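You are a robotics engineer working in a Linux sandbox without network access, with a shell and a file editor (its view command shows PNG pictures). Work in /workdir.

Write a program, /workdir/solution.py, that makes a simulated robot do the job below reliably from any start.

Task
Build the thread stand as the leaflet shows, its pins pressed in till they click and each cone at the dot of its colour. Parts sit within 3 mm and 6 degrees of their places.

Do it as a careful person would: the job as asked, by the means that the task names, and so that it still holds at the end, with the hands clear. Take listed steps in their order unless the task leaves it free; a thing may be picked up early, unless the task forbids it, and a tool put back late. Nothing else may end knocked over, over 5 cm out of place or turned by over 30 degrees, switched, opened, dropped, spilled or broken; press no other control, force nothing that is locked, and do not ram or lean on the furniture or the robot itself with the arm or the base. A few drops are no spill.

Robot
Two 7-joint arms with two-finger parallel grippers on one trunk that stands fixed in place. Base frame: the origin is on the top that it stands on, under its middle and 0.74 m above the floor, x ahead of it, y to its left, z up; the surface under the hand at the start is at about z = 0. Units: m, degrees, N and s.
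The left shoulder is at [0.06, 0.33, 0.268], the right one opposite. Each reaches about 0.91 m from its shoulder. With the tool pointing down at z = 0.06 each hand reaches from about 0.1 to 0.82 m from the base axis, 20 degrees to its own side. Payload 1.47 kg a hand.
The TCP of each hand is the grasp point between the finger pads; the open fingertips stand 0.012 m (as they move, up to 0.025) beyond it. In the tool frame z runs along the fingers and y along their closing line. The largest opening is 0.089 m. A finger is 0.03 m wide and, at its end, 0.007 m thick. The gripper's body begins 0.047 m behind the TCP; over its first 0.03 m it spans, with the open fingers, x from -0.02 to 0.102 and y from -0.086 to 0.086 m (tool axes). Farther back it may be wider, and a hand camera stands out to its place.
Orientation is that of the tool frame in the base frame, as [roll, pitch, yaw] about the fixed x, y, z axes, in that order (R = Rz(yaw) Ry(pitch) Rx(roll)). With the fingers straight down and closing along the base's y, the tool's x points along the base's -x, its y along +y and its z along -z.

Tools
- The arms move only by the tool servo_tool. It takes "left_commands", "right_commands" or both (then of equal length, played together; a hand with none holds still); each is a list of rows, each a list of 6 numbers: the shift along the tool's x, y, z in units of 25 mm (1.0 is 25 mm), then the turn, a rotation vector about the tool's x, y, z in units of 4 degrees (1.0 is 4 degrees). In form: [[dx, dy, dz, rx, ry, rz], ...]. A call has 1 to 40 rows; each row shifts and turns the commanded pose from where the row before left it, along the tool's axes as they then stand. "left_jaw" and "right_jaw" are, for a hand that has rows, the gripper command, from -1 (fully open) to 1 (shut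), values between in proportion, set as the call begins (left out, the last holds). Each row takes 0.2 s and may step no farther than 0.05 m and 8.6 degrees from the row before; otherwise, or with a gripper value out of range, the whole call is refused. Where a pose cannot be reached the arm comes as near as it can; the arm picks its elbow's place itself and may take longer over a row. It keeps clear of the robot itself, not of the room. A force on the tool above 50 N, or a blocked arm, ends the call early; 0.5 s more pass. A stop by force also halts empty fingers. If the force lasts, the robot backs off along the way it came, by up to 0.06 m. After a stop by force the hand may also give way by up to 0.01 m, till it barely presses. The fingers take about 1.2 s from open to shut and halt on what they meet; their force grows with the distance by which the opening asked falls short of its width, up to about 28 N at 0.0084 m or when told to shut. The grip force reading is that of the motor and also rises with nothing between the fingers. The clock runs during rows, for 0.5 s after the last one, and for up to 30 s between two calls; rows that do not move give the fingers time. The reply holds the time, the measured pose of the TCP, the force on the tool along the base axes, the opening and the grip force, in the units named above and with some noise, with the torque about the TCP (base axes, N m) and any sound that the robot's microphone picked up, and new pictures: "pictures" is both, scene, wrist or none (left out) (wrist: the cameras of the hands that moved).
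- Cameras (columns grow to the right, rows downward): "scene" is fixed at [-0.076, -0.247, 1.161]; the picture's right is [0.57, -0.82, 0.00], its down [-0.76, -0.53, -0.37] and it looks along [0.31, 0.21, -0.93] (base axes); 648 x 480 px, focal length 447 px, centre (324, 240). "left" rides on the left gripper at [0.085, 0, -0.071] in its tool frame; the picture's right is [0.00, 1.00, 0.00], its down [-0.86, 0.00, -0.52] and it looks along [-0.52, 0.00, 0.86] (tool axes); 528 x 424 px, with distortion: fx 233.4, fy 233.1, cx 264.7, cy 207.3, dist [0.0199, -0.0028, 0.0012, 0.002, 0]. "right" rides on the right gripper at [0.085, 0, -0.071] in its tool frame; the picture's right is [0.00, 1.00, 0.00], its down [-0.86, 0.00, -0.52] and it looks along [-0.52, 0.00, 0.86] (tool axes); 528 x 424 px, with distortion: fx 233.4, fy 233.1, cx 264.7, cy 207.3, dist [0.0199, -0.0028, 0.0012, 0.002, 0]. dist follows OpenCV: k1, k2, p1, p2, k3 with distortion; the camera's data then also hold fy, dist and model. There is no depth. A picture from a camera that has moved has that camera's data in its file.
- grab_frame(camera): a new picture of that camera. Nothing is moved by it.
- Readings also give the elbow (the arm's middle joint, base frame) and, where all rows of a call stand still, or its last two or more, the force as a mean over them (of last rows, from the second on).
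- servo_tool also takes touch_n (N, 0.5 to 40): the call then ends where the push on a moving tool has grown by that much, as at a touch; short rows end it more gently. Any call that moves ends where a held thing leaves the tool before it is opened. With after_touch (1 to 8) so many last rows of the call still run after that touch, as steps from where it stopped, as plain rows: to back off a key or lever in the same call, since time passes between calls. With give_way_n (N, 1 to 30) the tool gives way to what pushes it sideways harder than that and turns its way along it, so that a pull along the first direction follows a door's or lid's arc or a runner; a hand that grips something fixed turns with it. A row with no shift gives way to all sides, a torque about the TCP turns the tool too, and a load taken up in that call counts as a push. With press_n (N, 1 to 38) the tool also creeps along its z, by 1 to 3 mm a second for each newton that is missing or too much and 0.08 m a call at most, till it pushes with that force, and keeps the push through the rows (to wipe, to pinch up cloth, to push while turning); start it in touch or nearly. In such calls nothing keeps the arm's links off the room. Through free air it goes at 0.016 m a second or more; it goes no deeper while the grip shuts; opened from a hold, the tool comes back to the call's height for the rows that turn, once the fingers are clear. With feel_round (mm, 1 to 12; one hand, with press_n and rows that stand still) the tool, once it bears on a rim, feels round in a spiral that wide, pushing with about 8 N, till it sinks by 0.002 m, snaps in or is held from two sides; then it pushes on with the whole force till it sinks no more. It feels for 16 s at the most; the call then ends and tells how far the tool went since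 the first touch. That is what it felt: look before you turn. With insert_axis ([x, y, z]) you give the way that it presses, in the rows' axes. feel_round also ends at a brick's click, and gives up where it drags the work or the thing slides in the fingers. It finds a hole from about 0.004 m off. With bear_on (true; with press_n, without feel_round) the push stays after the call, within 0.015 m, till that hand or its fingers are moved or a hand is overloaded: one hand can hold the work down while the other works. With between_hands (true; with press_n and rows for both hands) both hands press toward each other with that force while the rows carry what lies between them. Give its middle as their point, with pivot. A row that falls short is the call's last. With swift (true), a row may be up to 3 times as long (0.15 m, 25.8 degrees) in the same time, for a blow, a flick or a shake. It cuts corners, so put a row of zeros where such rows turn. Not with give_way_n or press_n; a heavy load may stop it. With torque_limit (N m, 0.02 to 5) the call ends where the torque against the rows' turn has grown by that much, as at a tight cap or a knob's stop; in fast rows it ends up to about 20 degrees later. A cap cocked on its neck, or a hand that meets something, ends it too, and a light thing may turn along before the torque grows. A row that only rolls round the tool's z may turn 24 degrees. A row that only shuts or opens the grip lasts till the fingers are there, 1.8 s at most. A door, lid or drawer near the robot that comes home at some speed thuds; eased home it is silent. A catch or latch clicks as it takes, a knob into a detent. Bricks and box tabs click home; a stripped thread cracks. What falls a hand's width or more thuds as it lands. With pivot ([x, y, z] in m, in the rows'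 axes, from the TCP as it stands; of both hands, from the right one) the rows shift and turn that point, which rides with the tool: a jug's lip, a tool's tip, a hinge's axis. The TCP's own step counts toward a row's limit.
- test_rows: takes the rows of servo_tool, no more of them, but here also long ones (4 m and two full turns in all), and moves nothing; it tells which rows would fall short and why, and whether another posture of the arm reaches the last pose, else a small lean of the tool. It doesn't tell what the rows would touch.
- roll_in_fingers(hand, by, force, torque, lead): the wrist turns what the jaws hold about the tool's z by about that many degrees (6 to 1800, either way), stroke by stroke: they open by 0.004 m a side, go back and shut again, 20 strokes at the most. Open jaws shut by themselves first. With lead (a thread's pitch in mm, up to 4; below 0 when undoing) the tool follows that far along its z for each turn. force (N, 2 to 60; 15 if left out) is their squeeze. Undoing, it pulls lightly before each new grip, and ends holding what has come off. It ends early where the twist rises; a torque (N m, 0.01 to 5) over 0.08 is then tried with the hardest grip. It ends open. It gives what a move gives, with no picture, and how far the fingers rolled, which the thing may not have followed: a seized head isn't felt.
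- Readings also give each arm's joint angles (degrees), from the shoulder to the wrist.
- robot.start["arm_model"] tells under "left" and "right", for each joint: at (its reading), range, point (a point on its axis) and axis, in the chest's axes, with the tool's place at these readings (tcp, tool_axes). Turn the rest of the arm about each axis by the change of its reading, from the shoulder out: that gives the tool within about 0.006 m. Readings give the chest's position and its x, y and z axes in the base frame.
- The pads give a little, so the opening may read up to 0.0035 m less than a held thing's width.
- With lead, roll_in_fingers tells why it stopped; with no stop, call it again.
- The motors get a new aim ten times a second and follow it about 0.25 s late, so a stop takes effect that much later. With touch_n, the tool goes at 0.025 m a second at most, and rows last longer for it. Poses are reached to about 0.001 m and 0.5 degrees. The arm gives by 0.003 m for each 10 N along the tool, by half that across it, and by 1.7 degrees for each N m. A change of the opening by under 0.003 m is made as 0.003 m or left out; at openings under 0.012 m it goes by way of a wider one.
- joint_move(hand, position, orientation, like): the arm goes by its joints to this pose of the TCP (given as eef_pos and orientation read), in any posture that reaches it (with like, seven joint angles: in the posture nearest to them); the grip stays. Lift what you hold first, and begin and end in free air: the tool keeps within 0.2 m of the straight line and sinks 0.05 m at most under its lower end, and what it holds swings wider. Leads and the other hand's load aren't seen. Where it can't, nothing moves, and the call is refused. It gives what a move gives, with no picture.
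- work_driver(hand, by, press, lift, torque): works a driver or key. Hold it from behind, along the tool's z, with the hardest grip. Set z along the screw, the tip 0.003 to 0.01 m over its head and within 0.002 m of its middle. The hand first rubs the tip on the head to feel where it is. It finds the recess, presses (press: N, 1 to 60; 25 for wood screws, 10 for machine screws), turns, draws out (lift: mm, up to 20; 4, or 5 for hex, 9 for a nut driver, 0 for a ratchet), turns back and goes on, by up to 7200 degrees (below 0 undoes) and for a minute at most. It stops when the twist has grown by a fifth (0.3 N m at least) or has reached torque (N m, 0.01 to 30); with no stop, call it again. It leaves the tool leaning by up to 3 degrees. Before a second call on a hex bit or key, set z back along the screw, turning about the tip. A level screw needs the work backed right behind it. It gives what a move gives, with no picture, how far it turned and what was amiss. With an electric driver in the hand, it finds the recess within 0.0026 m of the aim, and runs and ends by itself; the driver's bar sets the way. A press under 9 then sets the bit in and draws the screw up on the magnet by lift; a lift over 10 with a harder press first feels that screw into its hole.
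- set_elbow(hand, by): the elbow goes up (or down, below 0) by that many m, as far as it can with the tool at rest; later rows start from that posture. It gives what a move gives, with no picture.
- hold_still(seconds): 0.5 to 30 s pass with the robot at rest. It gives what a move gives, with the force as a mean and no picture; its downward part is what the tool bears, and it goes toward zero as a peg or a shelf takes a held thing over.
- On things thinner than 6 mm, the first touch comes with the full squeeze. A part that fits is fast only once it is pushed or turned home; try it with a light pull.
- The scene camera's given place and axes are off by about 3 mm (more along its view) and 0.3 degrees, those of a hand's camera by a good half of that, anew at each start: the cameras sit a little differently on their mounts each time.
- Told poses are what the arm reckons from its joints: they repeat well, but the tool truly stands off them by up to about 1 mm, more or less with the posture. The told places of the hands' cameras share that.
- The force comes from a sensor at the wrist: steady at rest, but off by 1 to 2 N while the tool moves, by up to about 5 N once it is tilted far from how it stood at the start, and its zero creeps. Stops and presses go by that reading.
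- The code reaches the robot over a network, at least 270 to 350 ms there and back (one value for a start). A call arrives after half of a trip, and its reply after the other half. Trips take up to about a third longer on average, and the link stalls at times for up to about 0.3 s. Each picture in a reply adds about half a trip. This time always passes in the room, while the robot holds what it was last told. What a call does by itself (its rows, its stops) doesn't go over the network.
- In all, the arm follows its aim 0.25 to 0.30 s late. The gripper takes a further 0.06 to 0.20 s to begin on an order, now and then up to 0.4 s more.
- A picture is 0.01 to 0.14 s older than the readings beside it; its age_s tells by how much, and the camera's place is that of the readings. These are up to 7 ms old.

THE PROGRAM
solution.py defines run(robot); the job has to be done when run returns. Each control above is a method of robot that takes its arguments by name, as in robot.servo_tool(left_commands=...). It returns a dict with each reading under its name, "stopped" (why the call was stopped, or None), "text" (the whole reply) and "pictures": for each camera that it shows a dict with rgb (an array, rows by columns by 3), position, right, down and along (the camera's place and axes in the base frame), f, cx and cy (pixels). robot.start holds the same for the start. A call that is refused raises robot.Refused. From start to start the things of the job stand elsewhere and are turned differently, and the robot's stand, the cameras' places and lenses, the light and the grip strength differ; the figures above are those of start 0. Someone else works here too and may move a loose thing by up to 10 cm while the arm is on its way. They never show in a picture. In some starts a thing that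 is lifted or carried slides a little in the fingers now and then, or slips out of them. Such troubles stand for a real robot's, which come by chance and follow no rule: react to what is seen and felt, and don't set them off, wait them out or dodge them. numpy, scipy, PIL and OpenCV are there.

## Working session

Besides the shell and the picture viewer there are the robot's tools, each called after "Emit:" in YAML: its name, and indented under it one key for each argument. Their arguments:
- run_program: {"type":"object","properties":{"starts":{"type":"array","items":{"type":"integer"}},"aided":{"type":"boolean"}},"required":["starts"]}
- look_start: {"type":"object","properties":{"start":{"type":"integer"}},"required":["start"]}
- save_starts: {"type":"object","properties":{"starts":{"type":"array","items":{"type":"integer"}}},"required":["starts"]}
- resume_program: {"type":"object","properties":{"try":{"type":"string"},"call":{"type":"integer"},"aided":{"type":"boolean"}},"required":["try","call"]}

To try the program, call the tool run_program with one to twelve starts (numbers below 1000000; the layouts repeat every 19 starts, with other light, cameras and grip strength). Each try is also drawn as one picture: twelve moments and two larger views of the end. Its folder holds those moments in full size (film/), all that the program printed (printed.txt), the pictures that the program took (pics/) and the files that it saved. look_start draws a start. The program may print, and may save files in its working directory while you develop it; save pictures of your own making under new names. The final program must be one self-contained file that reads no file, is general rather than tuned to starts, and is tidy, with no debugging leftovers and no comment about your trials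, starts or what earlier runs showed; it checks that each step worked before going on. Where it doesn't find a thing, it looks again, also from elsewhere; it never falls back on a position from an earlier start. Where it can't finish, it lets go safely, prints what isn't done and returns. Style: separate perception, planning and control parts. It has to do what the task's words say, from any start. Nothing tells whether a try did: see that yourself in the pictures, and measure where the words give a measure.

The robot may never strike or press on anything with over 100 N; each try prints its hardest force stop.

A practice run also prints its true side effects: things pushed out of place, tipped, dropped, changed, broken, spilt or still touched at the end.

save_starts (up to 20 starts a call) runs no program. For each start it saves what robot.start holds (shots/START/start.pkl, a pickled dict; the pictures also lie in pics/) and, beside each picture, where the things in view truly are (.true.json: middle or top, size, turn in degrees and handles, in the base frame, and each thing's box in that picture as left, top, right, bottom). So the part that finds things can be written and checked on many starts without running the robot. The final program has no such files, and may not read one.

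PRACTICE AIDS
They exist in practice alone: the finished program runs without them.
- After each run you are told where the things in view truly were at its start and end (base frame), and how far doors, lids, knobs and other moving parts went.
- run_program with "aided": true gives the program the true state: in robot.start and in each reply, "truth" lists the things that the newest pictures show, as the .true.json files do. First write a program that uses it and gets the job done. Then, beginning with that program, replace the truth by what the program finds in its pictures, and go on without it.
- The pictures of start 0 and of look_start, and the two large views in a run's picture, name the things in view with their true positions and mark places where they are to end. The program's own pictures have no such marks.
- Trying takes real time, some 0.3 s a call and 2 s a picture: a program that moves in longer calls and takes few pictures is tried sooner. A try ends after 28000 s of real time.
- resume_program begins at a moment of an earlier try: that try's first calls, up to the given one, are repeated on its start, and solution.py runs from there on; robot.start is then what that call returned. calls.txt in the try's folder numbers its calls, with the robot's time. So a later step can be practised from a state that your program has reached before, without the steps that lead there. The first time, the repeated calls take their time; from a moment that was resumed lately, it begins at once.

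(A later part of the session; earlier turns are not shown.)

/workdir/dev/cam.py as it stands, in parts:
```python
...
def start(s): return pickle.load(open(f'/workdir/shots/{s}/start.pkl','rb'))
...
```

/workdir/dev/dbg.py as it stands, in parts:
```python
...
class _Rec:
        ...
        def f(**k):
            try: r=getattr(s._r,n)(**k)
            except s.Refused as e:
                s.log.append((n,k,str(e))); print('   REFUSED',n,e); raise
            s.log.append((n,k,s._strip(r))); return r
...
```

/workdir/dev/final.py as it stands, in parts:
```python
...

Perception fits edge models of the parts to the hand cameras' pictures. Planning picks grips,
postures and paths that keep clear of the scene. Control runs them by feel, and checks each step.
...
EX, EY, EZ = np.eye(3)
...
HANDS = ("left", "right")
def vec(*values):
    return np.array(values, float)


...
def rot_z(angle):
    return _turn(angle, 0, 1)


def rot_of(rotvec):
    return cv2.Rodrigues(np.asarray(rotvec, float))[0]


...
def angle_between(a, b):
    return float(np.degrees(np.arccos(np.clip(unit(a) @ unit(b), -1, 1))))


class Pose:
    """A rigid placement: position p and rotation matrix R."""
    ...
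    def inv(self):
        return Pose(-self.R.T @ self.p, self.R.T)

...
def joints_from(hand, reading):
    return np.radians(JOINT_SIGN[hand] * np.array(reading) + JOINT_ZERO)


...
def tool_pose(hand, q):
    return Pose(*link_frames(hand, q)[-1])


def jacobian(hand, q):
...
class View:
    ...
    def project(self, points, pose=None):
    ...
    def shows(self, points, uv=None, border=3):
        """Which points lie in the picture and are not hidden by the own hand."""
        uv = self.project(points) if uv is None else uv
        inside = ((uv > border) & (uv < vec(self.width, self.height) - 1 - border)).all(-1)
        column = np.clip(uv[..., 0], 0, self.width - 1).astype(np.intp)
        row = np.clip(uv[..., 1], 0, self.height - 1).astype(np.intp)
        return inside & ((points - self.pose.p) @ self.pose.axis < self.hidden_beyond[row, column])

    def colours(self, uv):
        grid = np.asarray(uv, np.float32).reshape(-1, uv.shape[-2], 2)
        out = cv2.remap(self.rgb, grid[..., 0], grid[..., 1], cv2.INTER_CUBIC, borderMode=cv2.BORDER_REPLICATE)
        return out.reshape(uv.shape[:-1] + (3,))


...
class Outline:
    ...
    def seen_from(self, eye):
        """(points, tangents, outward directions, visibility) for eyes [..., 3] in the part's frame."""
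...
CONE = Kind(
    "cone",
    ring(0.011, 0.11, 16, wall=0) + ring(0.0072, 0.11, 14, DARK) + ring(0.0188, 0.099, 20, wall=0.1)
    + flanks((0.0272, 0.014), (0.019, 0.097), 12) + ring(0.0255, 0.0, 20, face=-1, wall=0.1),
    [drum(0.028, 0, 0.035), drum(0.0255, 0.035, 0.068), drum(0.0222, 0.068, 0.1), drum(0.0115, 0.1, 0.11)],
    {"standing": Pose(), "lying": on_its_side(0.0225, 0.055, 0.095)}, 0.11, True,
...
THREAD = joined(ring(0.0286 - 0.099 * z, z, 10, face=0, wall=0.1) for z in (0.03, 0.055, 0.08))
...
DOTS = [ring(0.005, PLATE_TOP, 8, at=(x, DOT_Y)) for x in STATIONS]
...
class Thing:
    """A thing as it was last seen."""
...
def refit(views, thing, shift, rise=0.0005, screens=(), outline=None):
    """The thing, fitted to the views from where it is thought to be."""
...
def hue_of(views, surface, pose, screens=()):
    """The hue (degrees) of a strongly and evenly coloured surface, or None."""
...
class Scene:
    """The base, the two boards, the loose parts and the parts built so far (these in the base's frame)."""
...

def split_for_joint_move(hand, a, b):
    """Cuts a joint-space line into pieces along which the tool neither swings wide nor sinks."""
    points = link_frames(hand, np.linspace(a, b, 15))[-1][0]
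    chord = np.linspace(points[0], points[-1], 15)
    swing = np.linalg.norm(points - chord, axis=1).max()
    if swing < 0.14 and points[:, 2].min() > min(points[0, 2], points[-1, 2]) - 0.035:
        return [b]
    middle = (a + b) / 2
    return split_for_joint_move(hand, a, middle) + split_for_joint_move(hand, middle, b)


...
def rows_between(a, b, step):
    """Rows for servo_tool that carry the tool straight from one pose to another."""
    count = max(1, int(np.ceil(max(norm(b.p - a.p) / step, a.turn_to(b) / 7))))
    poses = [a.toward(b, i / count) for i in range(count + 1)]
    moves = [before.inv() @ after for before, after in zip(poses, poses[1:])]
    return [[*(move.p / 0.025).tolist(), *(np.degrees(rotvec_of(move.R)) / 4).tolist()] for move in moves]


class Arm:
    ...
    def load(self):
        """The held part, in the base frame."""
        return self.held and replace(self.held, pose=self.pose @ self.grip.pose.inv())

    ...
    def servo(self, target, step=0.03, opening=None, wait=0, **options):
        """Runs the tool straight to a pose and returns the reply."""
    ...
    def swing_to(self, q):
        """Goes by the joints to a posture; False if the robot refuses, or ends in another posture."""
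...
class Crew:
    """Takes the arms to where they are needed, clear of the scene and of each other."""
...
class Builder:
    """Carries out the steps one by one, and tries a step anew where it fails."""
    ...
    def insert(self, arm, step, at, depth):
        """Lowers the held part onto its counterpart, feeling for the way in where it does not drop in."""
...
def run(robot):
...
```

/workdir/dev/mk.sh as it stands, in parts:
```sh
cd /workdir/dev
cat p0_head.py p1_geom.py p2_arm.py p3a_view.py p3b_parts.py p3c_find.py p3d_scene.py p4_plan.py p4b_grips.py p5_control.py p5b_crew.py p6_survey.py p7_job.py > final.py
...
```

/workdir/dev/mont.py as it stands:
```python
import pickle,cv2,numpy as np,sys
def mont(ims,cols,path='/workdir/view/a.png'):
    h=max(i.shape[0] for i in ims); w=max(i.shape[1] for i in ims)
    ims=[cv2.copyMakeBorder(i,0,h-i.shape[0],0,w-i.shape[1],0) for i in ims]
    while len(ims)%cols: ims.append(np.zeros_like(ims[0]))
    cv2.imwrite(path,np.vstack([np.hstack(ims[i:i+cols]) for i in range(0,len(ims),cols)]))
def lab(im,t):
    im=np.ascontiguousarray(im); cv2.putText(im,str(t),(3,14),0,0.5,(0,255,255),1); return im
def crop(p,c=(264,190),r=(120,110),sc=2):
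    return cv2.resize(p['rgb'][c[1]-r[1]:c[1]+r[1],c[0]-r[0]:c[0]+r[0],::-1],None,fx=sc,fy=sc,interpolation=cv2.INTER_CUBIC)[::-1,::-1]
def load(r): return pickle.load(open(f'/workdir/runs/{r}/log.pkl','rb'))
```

```bash
cd /workdir; grep -v REFUSED runs/011_start7/printed.txt | cut -c1-200 | sed -n '1,75p;100,125p;150,175p'
```

```text
   . #0 spot_fixture pin board [364.9 313.3   0. ]
   . #0 spot_fixture cone board [ 362.5 -355.6    0. ]
   . #0 spot_fixture base False
   . #3 spot_fixture base [246.5  24.8   0. ]
   . #14 fit_mount 4 views [ 1.  -1.7  0.8] [-1.   1.5 -0. ] s0.97 base [247.6  24.1  -0. ]
   . #24 fit_mount 4 views [-1.1  0.4  0.4] [-1.2  2.9  0.8] s0.94 base [247.8  24.2   0.5]
   . #31 adjust_board pin board/st [364.4 314.7  -1.3] s0.89/231 d [-0.5  1.5 -1.3]
   . #31 spot felt pad/st [244.4 260.1  13.2] s0.89/59; felt pad/st [332.7 370.   13.5] s0.87/117; felt pad/st [332.3 260.2  13.7] s0.86/122; felt pad/st [244.9 370.2  13.5] s0.83/88
   . #31 spot cone holder/st [419.1 280.6  29.1] s0.90/135; cone holder/st [496.9 488.5  19.9] s0.90/154; cone holder/st [419.1 213.5  28.7] s0.88/114; cone holder/st [419.4 347.6  28.9] s0.87/154
   . #37 adjust_board cone board/st [ 364.1 -355.3   -0.5] s0.75/182 d [ 1.6  0.3 -0.5]
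   . #37 spot cone/st [ 264.2 -265.3   64.3] s0.85/248; cone/st [ 353.2 -267.5   64.3] s0.84/248; cone/st [ 373.9 -365.4   64.4] s0.83/209
   . #37 spot guide/st [ 363.9 -456.    22.8] s0.89/145
   . #41 spot cone/st [ 373.8 -365.3   64.3] s0.86/161; cone/st [ 264.2 -265.3   64.3] s0.85/248; cone/st [ 353.2 -267.5   64.3] s0.84/248
   . #45 spot cone/st [ 374.1 -365.4   64.4] s0.88/164; cone/st [ 264.2 -265.3   64.3] s0.85/248; cone/st [ 353.2 -267.5   64.3] s0.84/248
   . #49 spot cone/st [ 374.1 -365.4   64.4] s0.88/164; cone/st [ 264.1 -265.4   64.5] s0.87/164; cone/st [ 353.2 -267.5   64.3] s0.84/248
   . #55 spot cone/st [ 374.1 -365.4   64.4] s0.88/164; cone/st [ 264.1 -265.4   64.5] s0.87/164; cone/st [ 353.2 -267.5   64.3] s0.84/248
   . #59 spot cone/st [ 374.1 -365.4   64.4] s0.88/164; cone/st [ 264.1 -265.4   64.5] s0.87/164; cone/st [ 353.2 -267.5   64.3] s0.84/248
   . #62 spot cone/st [ 374.1 -365.4   64.4] s0.88/164; cone/st [ 264.1 -265.4   64.5] s0.87/164; cone/st [ 353.2 -267.5   64.3] s0.84/248
   . #66 spot cone/st [ 374.1 -365.4   64.4] s0.88/164; cone/st [ 264.1 -265.4   64.5] s0.87/164; cone/st [ 353.2 -267.5   64.3] s0.84/248
   . #70 spot cone/st [ 374.1 -365.4   64.4] s0.88/164; cone/st [ 264.1 -265.4   64.5] s0.87/164; cone/st [ 353.2 -267.5   64.3] s0.84/248; cone/st [ 226.3 -356.5   65.4] s0.62/117
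   . #72 sight spool pin/in [499.5 213.3  57.6] s0.80/37 d [ 0.4 -0.6  0.1]
   . #73 sight spool pin/in [499.5 213.3  57.5] s0.77/74 d [-0.1  0.  -0.1]
   . #74 feel_to 5N left -0.0 z 0.0730 F[0.0, -0.2, 0.1] w0.0274 click False
   . #75 close_on left w0.0087 lean 0 tilt 0 hold (0, 0, 0.052)
   . #79 sight_base [ 0.4  0.  -0.5] s0.91/180
   . #80 sight_base [-0.   0.1 -0.4] s0.89/300
   . #82 feel_to 5N left 6.1 z 0.0849 F[1.3, -0.9, -4.0] w0.0087 click False
   . #83 feel_to 14N left 21.2 z 0.0811 F[1.2, -1.0, -0.4] w0.0087 click True
   . #86 sight_base [-0.1 -0.1 -0.5] s0.86/308
   . #86 verify spool pin/st [371.4  74.5  64.7] s0.74/74 d [-0.6 -1.4 -0.3]
spool pin 1: done
   . #88 sight spool pin/in [498.3 280.1  57.6] s0.82/37 d [-1.  -0.8  0.1]
   . #89 sight spool pin/in [498.4 280.   57.9] s0.79/74 d [ 0.1 -0.1  0.2]
   . #90 feel_to 5N left -0.6 z 0.0728 F[0.0, -0.1, 0.2] w0.027 click True
   . #91 close_on left w0.0087 lean 0 tilt 0 hold (0, 0, 0.052)
   . #94 sight_base [ 0.2  0.1 -0.9] s0.91/137
   . #95 sight_base [-0.1 -0.1 -0.3] s0.85/233
   . #97 feel_to 5N left 7.2 z 0.0855 F[0.3, -0.4, -1.6] w0.0087 click False
   . #98 feel_to 14N left 20.5 z 0.0810 F[1.2, -1.1, -8.1] w0.0087 click True
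   . #101 sight_base [ 0.2 -0.4 -1. ] s0.86/219
   . #101 verify spool pin/st [296.8  44.   64.4] s0.89/74 d [-1.1 -1.2 -0.2]
spool pin 2: done
   . #103 sight spool pin/in [498.2 347.6  57.5] s0.80/36 d [-1.3 -0.3  0. ]
   . #104 sight spool pin/in [498.1 347.3  57.5] s0.79/72 d [-0.1 -0.3 -0. ]
   . #105 feel_to 5N left -0.4 z 0.0726 F[-0.2, -0.2, 0.1] w0.027 click True
   . #106 close_on left w0.0087 lean 0 tilt 0 hold (0, 0, 0.052)
   . #109 sight_base [ 0.1  0.1 -0.8] s0.91/114
   . #110 sight_base [-0.1 -0.1 -0.6] s0.85/187
   . #112 feel_to 5N left 11.2 z 0.0894 F[0.0, 0.0, -0.6] w0.0087 click False
   . #113 feel_round the left tool went since the first touch: [0.0011, 0.0008, -0.0052] | heard: snap | stopped in row 3 (left hand): it sank and bears again, or is held from two sides; the commanded
   . #116 sight_base [-0.2 -0.2 -0.8] s0.87/181
   . #116 verify spool pin/st [198.5   3.5  64.4] s0.80/72 d [ 1.8  0.4 -0.3]
spool pin 3: done
   . #119 sight spool pin/in [497.6 414.5  57.4] s0.82/37 d [-2.1 -0.4 -0.1]
   . #120 sight spool pin/in [497.2 414.3  57.2] s0.69/74 d [-0.4 -0.2 -0.2]
   . #121 feel_to 5N left 0.4 z 0.0731 F[0.0, -0.1, 0.1] w0.0262 click True
   . #122 close_on left w0.0087 lean 0 tilt 0 hold (0, 0, 0.052)
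   . #127 sight_base [-0.5  0.1 -0.8] s0.90/104
   . #128 sight_base [ 0.2 -0.  -0.4] s0.83/151
   . #130 feel_to 5N left 11.5 z 0.0906 F[0.0, 0.0, -1.0] w0.0087 click False
   . #131 feel_round the left tool went since the first touch: [0.0001, 0.0006, -0.0056] | heard: snap | stopped in row 3 (left hand): it sank and bears again, or is held from two sides; the commanded
   . #134 sight_base [-0.1  0.  -0.6] s0.84/164
   . #134 verify spool pin/st [122.7 -28.1  65.5] s0.78/74 d [-0.4 -0.1  0.6]
spool pin 4: done
   . #136 sight felt pad/st [330.4 260.4  14.5] s0.90/42 d [-1.9  0.2  0.9]
   . #137 sight felt pad/st [330.9 260.6  15.4] s0.92/84 d [0.5 0.2 0.8]
   . #138 feel_to 5N left 0.2 z 0.0350 F[-0.2, 0.0, 0.3] w0.0714 click True
   . #139 close_on left w0.0498 lean 0 tilt 0 hold (0, 0, 0.004)
   . #142 sight_base [ 0.4 -0.8 -0.8] s0.88/57
   . #143 sight_base [ 0.1  0.1 -0.6] s0.82/141
   . #145 feel_to 5N left -0.3 z 0.0682 F[0.1, 0.1, 0.1] w0.0498 click False
   . #148 sight_base [-0.2  0.2 -0.7] s0.85/210
   . #148 verify felt pad/st [374.1  76.5  23.9] s0.82/68 d [2.4 0.1 3.7]
felt pad 1: done
   . #152 sight felt pad/st [242.4 260.2  14.1] s0.85/40 d [-2.   0.   0.9]
   . #192 feel_to 5N left 1.4 z 0.0678 F[-0.3, -0.2, 0.7] w0.0502 click False
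   . #195 sight_base [ 0.   0.1 -0.4] s0.84/260
   . #195 verify felt pad/st [194.7   2.5  23.9] s0.77/71 d [-2.5 -0.5  3.3]
felt pad 3: done
   . #197 sight felt pad/st [243.7 370.8  15.2] s0.91/42 d [1.1 0.1 0.6]
   . #198 sight felt pad/st [243.9 370.8  15.2] s0.86/84 d [ 0.3 -0.1  0.1]
   . #199 feel_to 5N left 0.2 z 0.0371 F[0.2, -0.1, 0.5] w0.0714 click False
   . #200 close_on left w0.0502 lean 15 tilt 15 hold (0, 0, 0.004)
   . #203 sight_base [ 0.3 -0.  -0.5] s0.82/57
   . #204 sight_base [-0.   0.  -0.7] s0.82/110
   . #206 feel_to 5N left 0.9 z 0.0715 F[0.1, -0.1, 0.5] w0.0502 click False
   . #209 sight_base [ 0.1  0.1 -0.4] s0.82/114
   . #209 verify felt pad/st [124.6 -28.6  23.5] s0.84/72 d [ 1.5 -0.8  2.9]
felt pad 4: done
   . #211 sight cone holder/st [416.9 214.   28.9] s0.86/51 d [-2.3  0.5  0.2]
   . #212 sight cone holder/st [417.1 214.   29.6] s0.84/102 d [0.2 0.  0.7]
   . #213 feel_to 5N left 0.0 z 0.0506 F[0.2, -0.1, 0.3] w0.0509 click False
   . #214 close_on left w0.0346 lean 0 tilt 0 hold (0, 0, 0.029)
   . #217 sight_base [ 0.8 -0.3 -1.3] s0.88/55
   . #218 sight_base [-0. -0. -1.] s0.80/174
   . #220 feel_to 5N left 3.7 z 0.0708 F[0.3, -0.1, 0.8] w0.0346 click False
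   . #223 sight_base [-0.3 -0.1 -0.5] s0.91/260
   . #223 verify cone holder/st [372.6  75.8  50.8] s0.60/82 d [ 0.8 -0.4  2.3]
cone holder 1: done
   . #225 sight cone holder/st [417.1 281.1  29.1] s0.85/51 d [-2.   0.4 -0.1]
   . #226 sight cone holder/st [417.1 281.   29.1] s0.82/101 d [-0.  -0.1  0.1]
   . #263 feel_to 5N left 3.2 z 0.0696 F[0.5, 0.2, 0.9] w0.0334 click False
   . #266 sight_base [ 0.2  0.1 -1.5] s0.86/114
   . #266 verify cone holder/st [123.3 -28.6  50.5] s0.49/79 d [ 0.9 -1.   3. ]
cone holder 4: done
   . #269 sight cone/st [ 225.4 -355.6   65.3] s0.83/82 d [-0.9  0.9 -0.1]
   . #270 sight cone/st [ 225.5 -355.6   65.3] s0.81/164 d [0.1 0.  0.1]
   . #271 feel_to 5N left -0.1 z 0.1042 F[-0.3, 1.1, -0.4] w0.0597 click False
   . #272 close_on right w0.0433 lean 0 tilt 0 hold (0, 0, 0.082)
cone 1: the right arm finds no way
cone 1: the right arm finds no way
cone 1: the right arm finds no way
cone 1: the right arm finds no way
cone 1: the right arm finds no way
cone 1: the right arm finds no way
cone 1: the right arm finds no way
cone 1: the right arm finds no way
Giving up: 8 attempts at the cone 1 have failed. Not done: cone 1, cone 2, cone 3, cone 4, mast, guide.
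calls 310 cpu 29
```

```bash
cd /workdir; cat > dev/rp.py <<'E'
"""offline helpers: from rp import *"""
import sys,pickle,time,json,glob,os,re; sys.path.insert(0,'/workdir/dev')
import final
from final import *
from mont import mont,lab
np.set_printoptions(suppress=True,linewidth=170,precision=2)
class Run:
    class Refused(Exception): pass
    def __init__(s,name):
        s.dir=glob.glob(f'/workdir/runs/{name}*')[0] if not os.path.isdir(f'/workdir/runs/{name}') else f'/workdir/runs/{name}'
        s.log=pickle.load(open(s.dir+'/log.pkl','rb')); s.i=0; s.stop=10**9
        files=sorted(glob.glob(s.dir+'/pics/*.png'),key=lambda f:int(os.path.basename(f).split('_')[0])); s.files={}
        for cam in ('left','right','scene'):
            F=[f for f in files if f.endswith(cam+'.png')]
            N=[i for i,(n,k,r) in enumerate(s.log) if isinstance(r,dict) and cam in r['pictures']]
            s.files.update({(i,cam):f for i,f in zip(N,F)})
        s.start=s.reply(0); s.text=open(s.dir+'/printed.txt').read()
        s.mounts={}
        for n,p,r in re.findall(r'#(\d+) fit_mount \d views \[([^\]]*)\] \[([^\]]*)\]',s.text):
            s.mounts[list(s.log[int(n)][2]['pictures'])[0]]=Pose(np.array(p.split(),float)/1e3,rot_of(np.array(r.split(),float)/1e3))
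    def reply(s,i):
        r=dict(s.log[i][2]); r['pictures']={c:dict(p,rgb=cv2.imread(s.files[i,c])[...,::-1]) for c,p in r['pictures'].items()}; return r
    def shots(s,a=0,b=10**9): return [i for (i,c) in sorted(s.files) if a<=i<=b and c!='scene']
    def crew(s,i):
        class R: start=s.reply(i)
        return Crew(R,Scene())
    def view(s,i,cam=None):
        c=s.crew(i); P=c.arms[0].readings['pictures']; cam=cam or list(P)[0]
        return c.view(P[cam],s.mounts.get(cam))
    def truth(s,i):
        T=s.log[i][2].get('truth') or []
        return T.get('things',T) if isinstance(T,dict) else T
    def _next(s,n,k):
        s.i+=1
        if s.i>s.stop or s.i>=len(s.log): raise StopIteration
        assert s.log[s.i][0]==n,(s.i,n,s.log[s.i][0])
        if isinstance(s.log[s.i][2],str): raise s.Refused(s.log[s.i][2])
        return s.reply(s.i)
    def servo_tool(s,**k): return s._next('servo_tool',k)
    def joint_move(s,**k): return s._next('joint_move',k)
    def builder(s,stop):
        """replay up to call `stop`; returns the Builder"""
        s.i=0; s.stop=stop; B=[]; init=Builder.__init__
        def i2(b,r): init(b,r); B.append(b)
        Builder.__init__=i2
        import io,contextlib
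        try:
            with contextlib.redirect_stdout(io.StringIO()): run(s)
        except StopIteration: pass
        except RuntimeError: pass
        Builder.__init__=init
        return B[0]
def show(v,items=(),c=None,r=(100,90),sc=3,gam=0.75):
    c=v.project(items[0][1].p if c is None else c) if (items or c is not None) else vec(264,212)
    c=np.clip(c,r,np.array([v.width,v.height])-r).astype(int); o=c-r
    im=cv2.resize(v.rgb[o[1]:o[1]+2*r[1],o[0]:o[0]+2*r[0],::-1],None,fx=sc,fy=sc,interpolation=cv2.INTER_CUBIC)
    im=np.ascontiguousarray((255*(np.clip(im,0,255)/255)**gam).astype(np.uint8))
    for ol,pose,col in items:
        P,_,_,vis=ol.seen_from(pose.inv()@v.pose.p); W=pose@P; vis=vis&v.shows(W)
        for uv in v.project(W[vis]): cv2.circle(im,tuple((((uv-o+0.5)*sc-0.5)*8).round().astype(int).tolist()),8,col,-1,cv2.LINE_AA,3)
    return im
def full(R,i,sc=1): 
    p=list(R.reply(i)['pictures'].values())[0]['rgb'][...,::-1]
    return lab(cv2.resize(p,None,fx=sc,fy=sc,interpolation=cv2.INTER_AREA),i)
E
cat > /tmp/a.py <<'E'
from rp import *
R=Run('011_start17'); ims=[]
for i in R.shots(1,12):
    v=R.view(i); B=Pose((0.3171,-0.1227,0),rot_z(np.radians(16)))
    print(i,[cv2.cvtColor(v.colours(v.project(B@d.point[:1])).astype(np.float32)[None],cv2.COLOR_RGB2HSV)[0,0] for d in DOTS]); ims.append(full(R,i,0.7))
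R=Run('011_start7')
for i in R.shots(32,37)+R.shots(68,70):
    v=R.view(i); t=Thing(CONE,Pose((0.226,-0.355,0.009))); f=refit([v],t,0.003); P=t.pose@THREAD.point[THREAD.seen_from(t.pose.inv()@v.pose.p)[3]]
    print(i,f.support,f.seen,hue_of([v],THREAD,t.pose),np.median(cv2.cvtColor(v.colours(v.project(P))[None],cv2.COLOR_RGB2HSV)[0],0)); ims.append(full(R,i,0.7))
mont(ims,5)
for i in range(272,284):
    n,k,r=R.log[i]
    print(i,n,np.degrees(joints_from('right',k['like'])).round() if 'like' in k else '',np.array(k.get('position',0)),r if isinstance(r,str) else np.degrees(joints_from('right',r['right_joint angles'])).round())
print(np.degrees(joints_from('left',R.log[272][2]['left_joint angles'])).round(),R.log[272][2]['left_eef_pos'])
E
PYTHONPATH=dev python3 /tmp/a.py
```

```text
Traceback (most recent call last):
  File "/tmp/a.py", line 1, in <module>
    from rp import *
  File "/workdir/dev/rp.py", line 3, in <module>
    import final
  File "/workdir/dev/final.py", line 9, in <module>
    import cv2
ModuleNotFoundError: No module named 'cv2'
```

View /workdir/view/a.png

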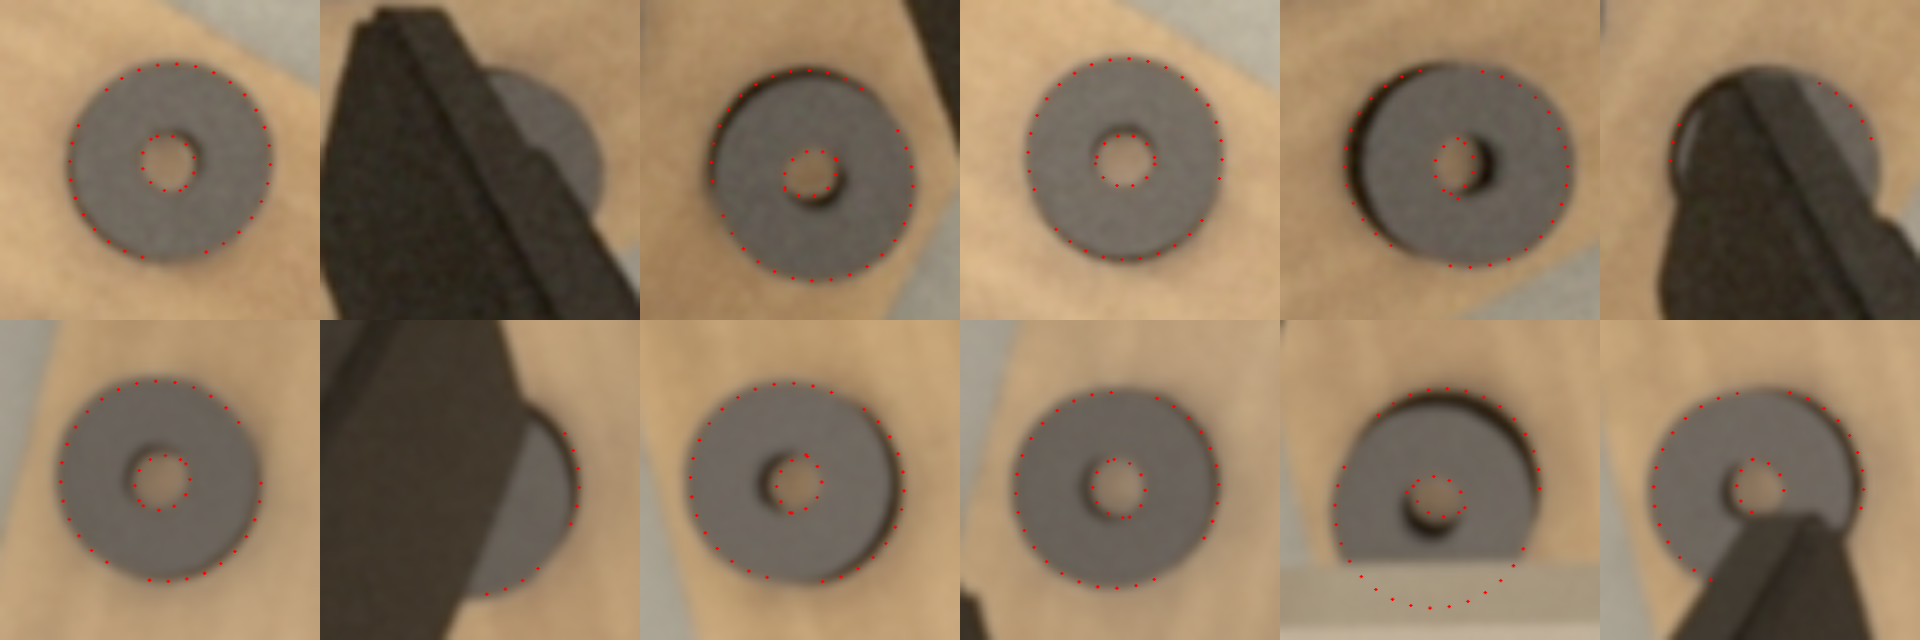

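```bash
cd /workdir; cat > dev/py <<'E'
#!/bin/sh
# usage: dev/py <<'E' ... E   (runs with rp imported)
(echo "import sys; sys.path.insert(0,'/workdir/dev')"; echo "from rp import *"; cat) > /tmp/_s.py; cd /workdir; python3 /tmp/_s.py "$@"
E
chmod +x dev/py; dev/py < /tmp/a.py
```

```text
3 [array([218.28,   0.55, 171.44], dtype=float32), array([127.11,   0.33, 106.47], dtype=float32), array([359.5 ,   0.54, 191.49], dtype=float32), array([ 50.  ,   0.69, 229.73], dtype=float32)]
6 [array([216.34,   0.62, 214.71], dtype=float32), array([126.55,   0.44, 182.8 ], dtype=float32), array([  0.81,   0.65, 170.93], dtype=float32), array([ 48.97,   0.72, 232.35], dtype=float32)]
9 [array([217.4 ,   0.5 , 211.81], dtype=float32), array([134.26,   0.22, 213.6 ], dtype=float32), array([359.93,   0.6 , 159.71], dtype=float32), array([ 46.68,   0.7 , 126.58], dtype=float32)]
12 [array([217.17,   0.56, 223.66], dtype=float32), array([128.46,   0.37, 168.24], dtype=float32), array([  3.01,   0.68, 102.93], dtype=float32), array([ 49.14,   0.71, 201.99], dtype=float32)]
33 0.9024814292647843 83 None [214.08   0.4   36.48]
35 0.8592757827486346 58 216.79302978515625 [217.89   0.41  72.86]
37 0.8955847791150625 26 None [29.64  0.39 27.75]
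68 0.7156398673096386 54 219.04965209960938 [215.34   0.47  48.13]
70 0.809288723199643 74 216.48031616210938 [215.61   0.46  58.22]
272 servo_tool  0 [  47.  -26.  -42.   21.  155.  -44. -103.]
273 servo_tool  0 [  46.  -40.  -30.   36.  160.  -73. -102.]
274 joint_move [ 27. -20.   4.  52.   2.  72.  56.] [0.38 0.13 0.28] [  46.  -40.  -30.   36.  160.  -73. -102.]
275 joint_move [ -6. -22. -10.  68.  -4.  90.  44.] [0.4  0.45 0.39] [  46.  -40.  -30.   36.  160.  -73. -102.]
276 joint_move [ 46. -22. -18.  44.  90. -18. -87.] [ 0.56 -0.23  0.38] it found no way there; nothing moved
277 joint_move [ 46. -28. -19.  48. 118. -39. -94.] [ 0.49 -0.33  0.37] [ 45. -28. -18.  48. 118. -38. -94.]
278 joint_move [ 46. -16.  -8.  60.  75.  -4. -86.] [ 0.56 -0.06  0.52] it found no way there; nothing moved
279 joint_move [ 42. -17.  -9.  67.  62.  12. -91.] [ 0.55 -0.04  0.59] it found no way there; nothing moved
280 joint_move [ 49. -17.  -8.  55.  91. -12. -89.] [ 0.55 -0.08  0.45] it found no way there; nothing moved
281 joint_move [ 48. -10.  -9.  61.  59.  14. -87.] [0.53 0.04 0.45] it found no way there; nothing moved
282 joint_move [ 47. -15. -11.  58.  78.   4. -93.] [ 0.56 -0.05  0.47] it found no way there; nothing moved
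283 joint_move [ 52.  -9.  -5.  62.  47.  31. -95.] [0.41 0.13 0.4 ] it found no way there; nothing moved
[-61. -18. -19.  37.  -7.  54. -67.] [0.1227, -0.0279, 0.175]
```

View /workdir/view/a.png

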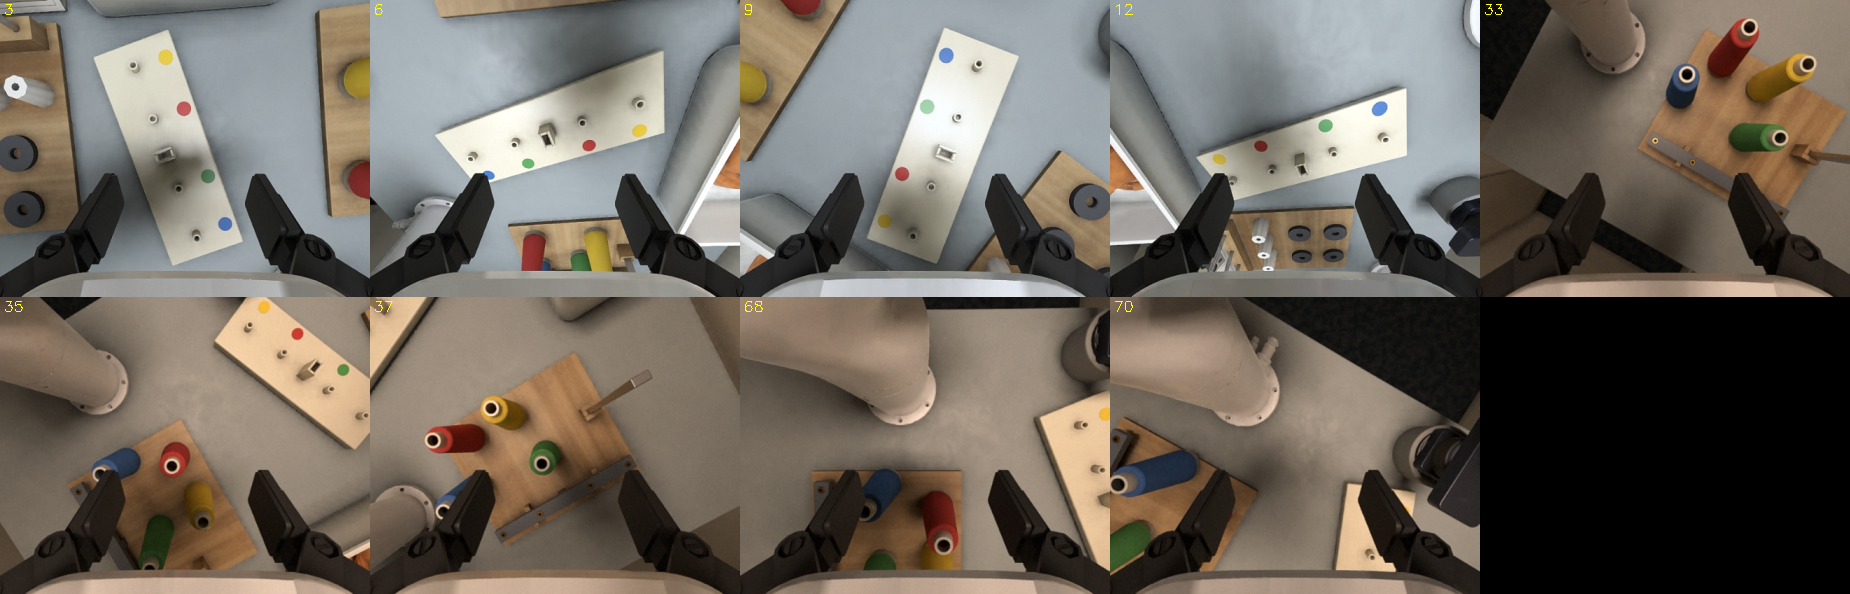

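```bash
cd /workdir; dev/py <<'E'
R=Run('011_start7'); prev=None
for i,(n,k,r) in enumerate(R.log):
    if n=='joint_move':
        h=k['hand']; q=joints_from(h,k['like']); q0=joints_from(h,prev[h+'_joint angles']); T=tool_pose(h,q); tilt=angle_between(T.axis,-EZ)
        if (isinstance(r,str) and i<296) or (tilt>45 and i<296) or i in(267,268):
            print(i,h[0],np.degrees(q0).round().astype(int),'->',np.degrees(q).round().astype(int),T.p,'tilt',round(tilt),'sv',round(np.linalg.svd(jacobian(h,q),compute_uv=False)[-1],3),'REF' if isinstance(r,str) else np.degrees(np.abs(joints_from(h,r[h+'_joint angles'])-q).max()).round())
    if not isinstance(r,str): prev=r
for h in HANDS: print([j['range'] for j in R.start['arm_model'][h]['joints']] if 'joints' in R.start['arm_model'][h] else R.start['arm_model'][h])
print(R.log[277][2]['text'][-400:])
E
```

```text
124 l [-82  26 102  58 -28  67 -57] -> [-90  -7  61  49  -8  47 -50] [0.44 0.08 0.18] tilt 13 sv 0.054 REF
157 l [-57 -23 -17  68  -7  90 -13] -> [-57 -39 -15  89 -12  66 -12] [ 0.07 -0.03  0.74] tilt 61 sv 0.088 1.0
267 r [-20 -22   0  68   0  90 -80] -> [ 12 -29 -17  49  79  14 -92] [ 0.57 -0.4   0.49] tilt 76 sv 0.044 0.0
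268 r [ 12 -29 -17  48  79  13 -92] -> [  43  -36  -33   29  159  -63 -104] [ 0.23 -0.36  0.19] tilt 0 sv 0.087 1.0
276 r [  46  -40  -30   36  160  -73 -102] -> [ 46 -22 -18  44  90 -18 -87] [ 0.56 -0.23  0.38] tilt 64 sv 0.012 REF
277 r [  46  -40  -30   36  160  -73 -102] -> [ 46 -28 -19  48 118 -39 -94] [ 0.49 -0.33  0.37] tilt 56 sv 0.051 1.0
278 r [ 45 -28 -18  48 118 -38 -94] -> [ 46 -16  -8  60  75  -4 -86] [ 0.56 -0.06  0.52] tilt 77 sv 0.013 REF
279 r [ 45 -28 -18  48 118 -38 -94] -> [ 42 -17  -9  67  62  12 -91] [ 0.55 -0.04  0.59] tilt 79 sv 0.043 REF
280 r [ 45 -28 -18  48 118 -38 -94] -> [ 49 -17  -8  55  91 -12 -89] [ 0.55 -0.08  0.45] tilt 71 sv 0.001 REF
281 r [ 45 -28 -18  48 118 -38 -94] -> [ 48 -10  -9  61  59  14 -87] [0.53 0.04 0.45] tilt 65 sv 0.044 REF
282 r [ 45 -28 -18  48 118 -38 -94] -> [ 47 -15 -11  58  78   4 -93] [ 0.56 -0.05  0.47] tilt 72 sv 0.026 REF
283 r [ 45 -28 -18  48 118 -38 -94] -> [ 52  -9  -5  62  47  31 -95] [0.41 0.13 0.4 ] tilt 52 sv 0.075 REF
284 r [ 45 -28 -18  48 118 -38 -94] -> [ 46 -14  -8  57  76   0 -95] [ 0.56 -0.04  0.46] tilt 71 sv 0.02 REF
285 r [ 45 -28 -18  48 118 -38 -94] -> [ 48 -10  -9  61  59  14 -87] [0.53 0.04 0.45] tilt 65 sv 0.044 REF
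286 r [ 45 -28 -18  48 118 -38 -94] -> [ 50  -1 -10  64  31  32 -80] [0.49 0.08 0.33] tilt 40 sv 0.076 REF
287 r [ 45 -28 -18  48 118 -38 -94] -> [ 44  -6 -13  59  63  18 -93] [ 0.57 -0.02  0.38] tilt 59 sv 0.05 REF
288 r [ 45 -28 -18  48 118 -38 -94] -> [ 50 -18 -13  51  91 -11 -90] [ 0.55 -0.11  0.41] tilt 68 sv 0.001 REF
289 r [ 45 -28 -18  48 118 -38 -94] -> [ 48 -10  -9  61  59  14 -87] [0.53 0.04 0.45] tilt 65 sv 0.044 REF
290 r [ 45 -28 -18  48 118 -38 -94] -> [ 48 -10  -5  55  60  12 -86] [0.5  0.05 0.39] tilt 59 sv 0.04 REF
291 r [ 45 -28 -18  48 118 -38 -94] -> [ 46  -4  -8  60  54  25 -90] [0.51 0.06 0.35] tilt 52 sv 0.062 REF
292 r [ 45 -28 -18  48 118 -38 -94] -> [ 48 -11  -9  60  43  21 -84] [0.51 0.04 0.43] tilt 57 sv 0.056 REF
293 r [ 45 -28 -18  48 118 -38 -94] -> [ 48 -10  -9  61  59  14 -87] [0.53 0.04 0.45] tilt 65 sv 0.044 REF
294 r [ 45 -28 -18  48 118 -38 -94] -> [ 42 -13 -14  60  64  15 -89] [ 0.58 -0.07  0.46] tilt 67 sv 0.046 REF
295 r [ 45 -28 -18  48 118 -38 -94] -> [ 46 -22 -11  51  96 -19 -92] [ 0.55 -0.18  0.45] tilt 71 sv 0.014 1.0
{'at': [66.25, -44.85, -36.54, 124.88, -24.88, 93.41, -143.04], 'range': [[-175.0, 175.0], [-116.0, 118.0], [-175.0, 175.0], [-3.0, 181.0], [-175.0, 175.0], [-95.0, 178.0], [-175.0, 175.0]], 'point': [[0.06, 0.33, 0.0], [0.06, 0.33, 0.0], [-0.0232, 0.5191, 0.2077], [0.0174, 0.5044, 0.2375], [0.3069, 0.3274, 0.328], [0.3069, 0.3274, 0.328], [0.3676, 0.2817, 0.231]], 'axis': [[0.0, 0.0, -1.0], [0.9153, 0.4028, 0.0], [0.2841, -0.6455, -0.7089], [0.5653, 0.71, -0.42], [-0.7977, 0.6001, -0.0594], [0.6011, 0.7992, 0.0], [0.0001, -0.0001, 1.0]], 'slides': [False, False, False, False, False, False, False], 'tcp': [0.3676, 0.2818, 0.0812], 'tool_axes': [[-1.0, -0.0001, 0.0001], [-0.0001, 1.0, 0.0001], [-0.0001, 0.0001, -1.0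]]}
{'at': [35.6, -10.21, 3.89, 111.95, 0.69, 78.24, -140.7], 'range': [[-175.0, 175.0], [-116.0, 118.0], [-175.0, 175.0], [-3.0, 181.0], [-175.0, 175.0], [-95.0, 178.0], [-175.0, 175.0]], 'point': [[0.06, -0.33, 0.0], [0.06, -0.33, 0.0], [0.0178, -0.3602, 0.2884], [0.0576, -0.3273, 0.2977], [0.3288, -0.1043, 0.3037], [0.3288, -0.1043, 0.3037], [0.3876, -0.0562, 0.2067]], 'axis': [[0.0, 0.0, 1.0], [-0.5821, 0.8131, 0.0], [-0.1442, -0.1032, 0.9842], [-0.635, 0.7724, -0.012], [0.7578, 0.6198, -0.2039], [-0.6331, 0.7741, -0.0002], [0.0001, -0.0001, -1.0]], 'slides': [False, False, False, False, False, False, False], 'tcp': [0.3876, -0.0562, 0.0569], 'tool_axes': [[-1.0, 0.0003, -0.0001], [0.0003, 1.0, -0.0001], [0.0001, -0.0001, -1.0]]}
ht_orientation: [-157.7, -52.5, -33.4]
right_force: [0.9, 1.7, -0.9]
right_wrist_torque: [-0.14, 0.13, -0.22]
right_opening: 0.0433
right_grip_force: 26.9
right_joint angles: [44.7, -27.6, -18.1, 131.9, 118.1, -38.2, -94.3]
right_elbow: [0.0071, -0.406, 0.5507]
chest position: [-0.0001, -0.0, 0.268]
chest axes: [[1.0, 0.0001, 0.0], [-0.0001, 1.0, 0.0], [0.0, 0.0, 1.0]]
head pan, tilt: [-2.4, 62.0]
```

```bash
cd /workdir; cat > /tmp/x.py <<'E'
np.set_printoptions(suppress=True,linewidth=160,precision=2)
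def run(robot):
    c=Crew(robot,Scene()); a=c.arms[1]
    def tryq(q,tag=''):
        q0=a.q; ok=a.swing_to(q); moved=np.abs(a.q-q0).max()>0.01
        print(tag,np.degrees(q).round().astype(int),tool_pose('right',q).p,'OK' if ok and moved else ('REF' if not moved else np.degrees(a.q).round()))
        return moved
    A=a.q; B=np.radians([50,-1,-10,64,31,32,-80])
    for t in np.linspace(0,1,9)[1:]: tryq(A+t*(B-A),'fwd')
    print('back in one'); tryq(A)
    if np.abs(a.q-A).max()>0.2:
        for t in (0.5,0.25,0): tryq(A+t*(B-A),'back')
    for t in (1,0.8,0.6,0.5,0.4,0.3):
        if tryq(A+t*(B-A),f'jump {t}'): tryq(A,'ret')
    print('servo')
    for t in np.linspace(0,1,9)[1:]:
        q=A+t*(B-A); r=a.servo(tool_pose('right',q)); print(np.degrees(q).round(),np.degrees(a.q).round(),r['stopped'])
E
cat dev/final.py /tmp/x.py > solution.py; grep -n "^27[4-8] " runs/011_start7/calls.txt; wc -l runs/011_start7/calls.txt
```

```text
274:274 611.2 s joint_move
275:275 613.9 s joint_move
276:276 623.3 s joint_move
276 runs/011_start7/calls.txt
```

Emit:
resume_program:
  try: "011_start7"
  call: 276

```text
start 7: the program ran to its end; ended at 652 s after 28 calls; force stops 0; side effects: cs blue is still touched; picture: runs/012_start7/film.png
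truly, at the start (base frame, m): thread stand base middle [0.246, 0.03, 0.024], turned -157.0 degrees; felt pad middle [0.245, 0.37, 0.013], turned -90.0 degrees; cone holder middle [0.497, 0.489, 0.02], turned 92.0 degrees; blue overlocking cone middle [0.226, -0.355, 0.064], turned -154.0 degrees; felt pad middle [0.245, 0.26, 0.013], turned -90.0 degrees; cone holder middle [0.42, 0.348, 0.029], turned -90.0 degrees; green overlocking cone middle [0.375, -0.365, 0.064], turned -90.0 degrees; felt pad middle [0.333, 0.37, 0.013], turned -90.0 degrees; cone holder middle [0.42, 0.281, 0.029], turned -90.0 degrees; red overlocking cone middle [0.265, -0.265, 0.064], turned -90.0 degrees; felt pad middle [0.333, 0.26, 0.013], turned -90.0 degrees; cone holder middle [0.42, 0.214, 0.029], turned -90.0 degrees; yellow overlocking cone middle [0.354, -0.267, 0.064], turned 132.0 degrees; guide mast middle [0.49, -0.335, 0.109], turned -90.0 degrees; thread guide middle [0.365, -0.456, 0.023], turned 0.0 degrees; spool pin middle [0.5, 0.415, 0.057], turned -90.0 degrees
truly, at the end (base frame, m): thread stand base middle [0.246, 0.03, 0.024], turned -157.0 degrees; felt pad middle [0.124, -0.027, 0.021], turned -128.0 degrees; cone holder middle [0.123, -0.028, 0.049], turned 13.0 degrees; blue overlocking cone middle [0.504, 0.1, 0.299], turned -10.0 degrees; felt pad middle [0.299, 0.045, 0.021], turned -167.0 degrees; cone holder middle [0.198, 0.003, 0.049], turned -148.0 degrees; green overlocking cone middle [0.375, -0.365, 0.064], turned -90.0 degrees; felt pad middle [0.197, 0.003, 0.021], turned -145.0 degrees; cone holder middle [0.299, 0.045, 0.049], turned -128.0 degrees; red overlocking cone middle [0.265, -0.265, 0.064], turned -90.0 degrees; felt pad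 middle [0.374, 0.076, 0.021], turned -128.0 degrees; cone holder middle [0.372, 0.076, 0.049], turned -127.0 degrees; yellow overlocking cone middle [0.354, -0.267, 0.064], turned 132.0 degrees; guide mast middle [0.49, -0.335, 0.109], turned -90.0 degrees; thread guide middle [0.365, -0.456, 0.023], turned 0.0 degrees; spool pin middle [0.123, -0.028, 0.065], turned 152.0 degrees
fwd [ 46 -20 -10  52  87 -12 -89] [ 0.56 -0.14  0.46] OK
fwd [ 46 -17 -10  54  79  -6 -88] [ 0.56 -0.1   0.46] OK
fwd [ 47 -14 -10  56  71   0 -86] [ 0.56 -0.05  0.45] OK
fwd [ 47 -12 -10  57  63   7 -85] [ 0.55 -0.01  0.44] OK
fwd [ 48  -9 -10  59  55  13 -84] [0.54 0.02 0.42] OK
fwd [ 49  -6 -10  61  47  19 -83] [0.53 0.05 0.39] OK
fwd [ 49  -4 -10  62  39  26 -81] [0.51 0.07 0.36] OK
fwd [ 50  -1 -10  64  31  32 -80] [0.49 0.08 0.33] OK
back in one
 [ 45 -22 -10  51  95 -19 -90] [ 0.55 -0.18  0.45] REF
back [ 47 -12 -10  57  63   7 -85] [ 0.55 -0.01  0.44] OK
back [ 46 -17 -10  54  79  -6 -88] [ 0.56 -0.1   0.46] OK
back [ 45 -22 -10  51  95 -19 -90] [ 0.55 -0.18  0.45] OK
jump 1 [ 50  -1 -10  64  31  32 -80] [0.49 0.08 0.33] REF
jump 0.8 [ 49  -5 -10  61  44  22 -82] [0.52 0.06 0.38] REF
jump 0.6 [ 48 -10 -10  59  57  12 -84] [0.54 0.02 0.43] REF
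jump 0.5 [ 47 -12 -10  57  63   7 -85] [ 0.55 -0.01  0.44] REF
jump 0.4 [ 47 -14 -10  56  69   2 -86] [ 0.56 -0.04  0.45] OK
ret [ 45 -22 -10  51  95 -19 -90] [ 0.55 -0.18  0.45] OK
jump 0.3 [ 46 -16 -10  55  76  -3 -87] [ 0.56 -0.08  0.46] OK
ret [ 45 -22 -10  51  95 -19 -90] [ 0.55 -0.18  0.45] OK
servo
[ 46. -20. -10.  52.  87. -12. -89.] [ 46. -20. -10.  52.  86. -13. -88.] None
[ 46. -17. -10.  54.  79.  -6. -88.] [ 46. -17. -10.  54.  81.  -6. -90.] None
[ 47. -14. -10.  56.  71.   0. -86.] [ 44. -14.  -7.  56.  70.   1. -85.] None
[ 47. -12. -10.  57.  63.   7. -85.] [ 44. -12.  -7.  58.  64.   7. -86.] None
[ 48.  -9. -10.  59.  55.  13. -84.] [ 43.  -9.  -5.  59.  57.  14. -85.] None
[ 49.  -6. -10.  61.  47.  19. -83.] [ 42.  -6.  -4.  61.  48.  19. -83.] None
[ 49.  -4. -10.  62.  39.  26. -81.] [ 42.  -4.  -3.  62.  40.  26. -82.] None
[ 50.  -1. -10.  64.  31.  32. -80.] [ 42.  -1.  -2.  64.  31.  32. -80.] None
```

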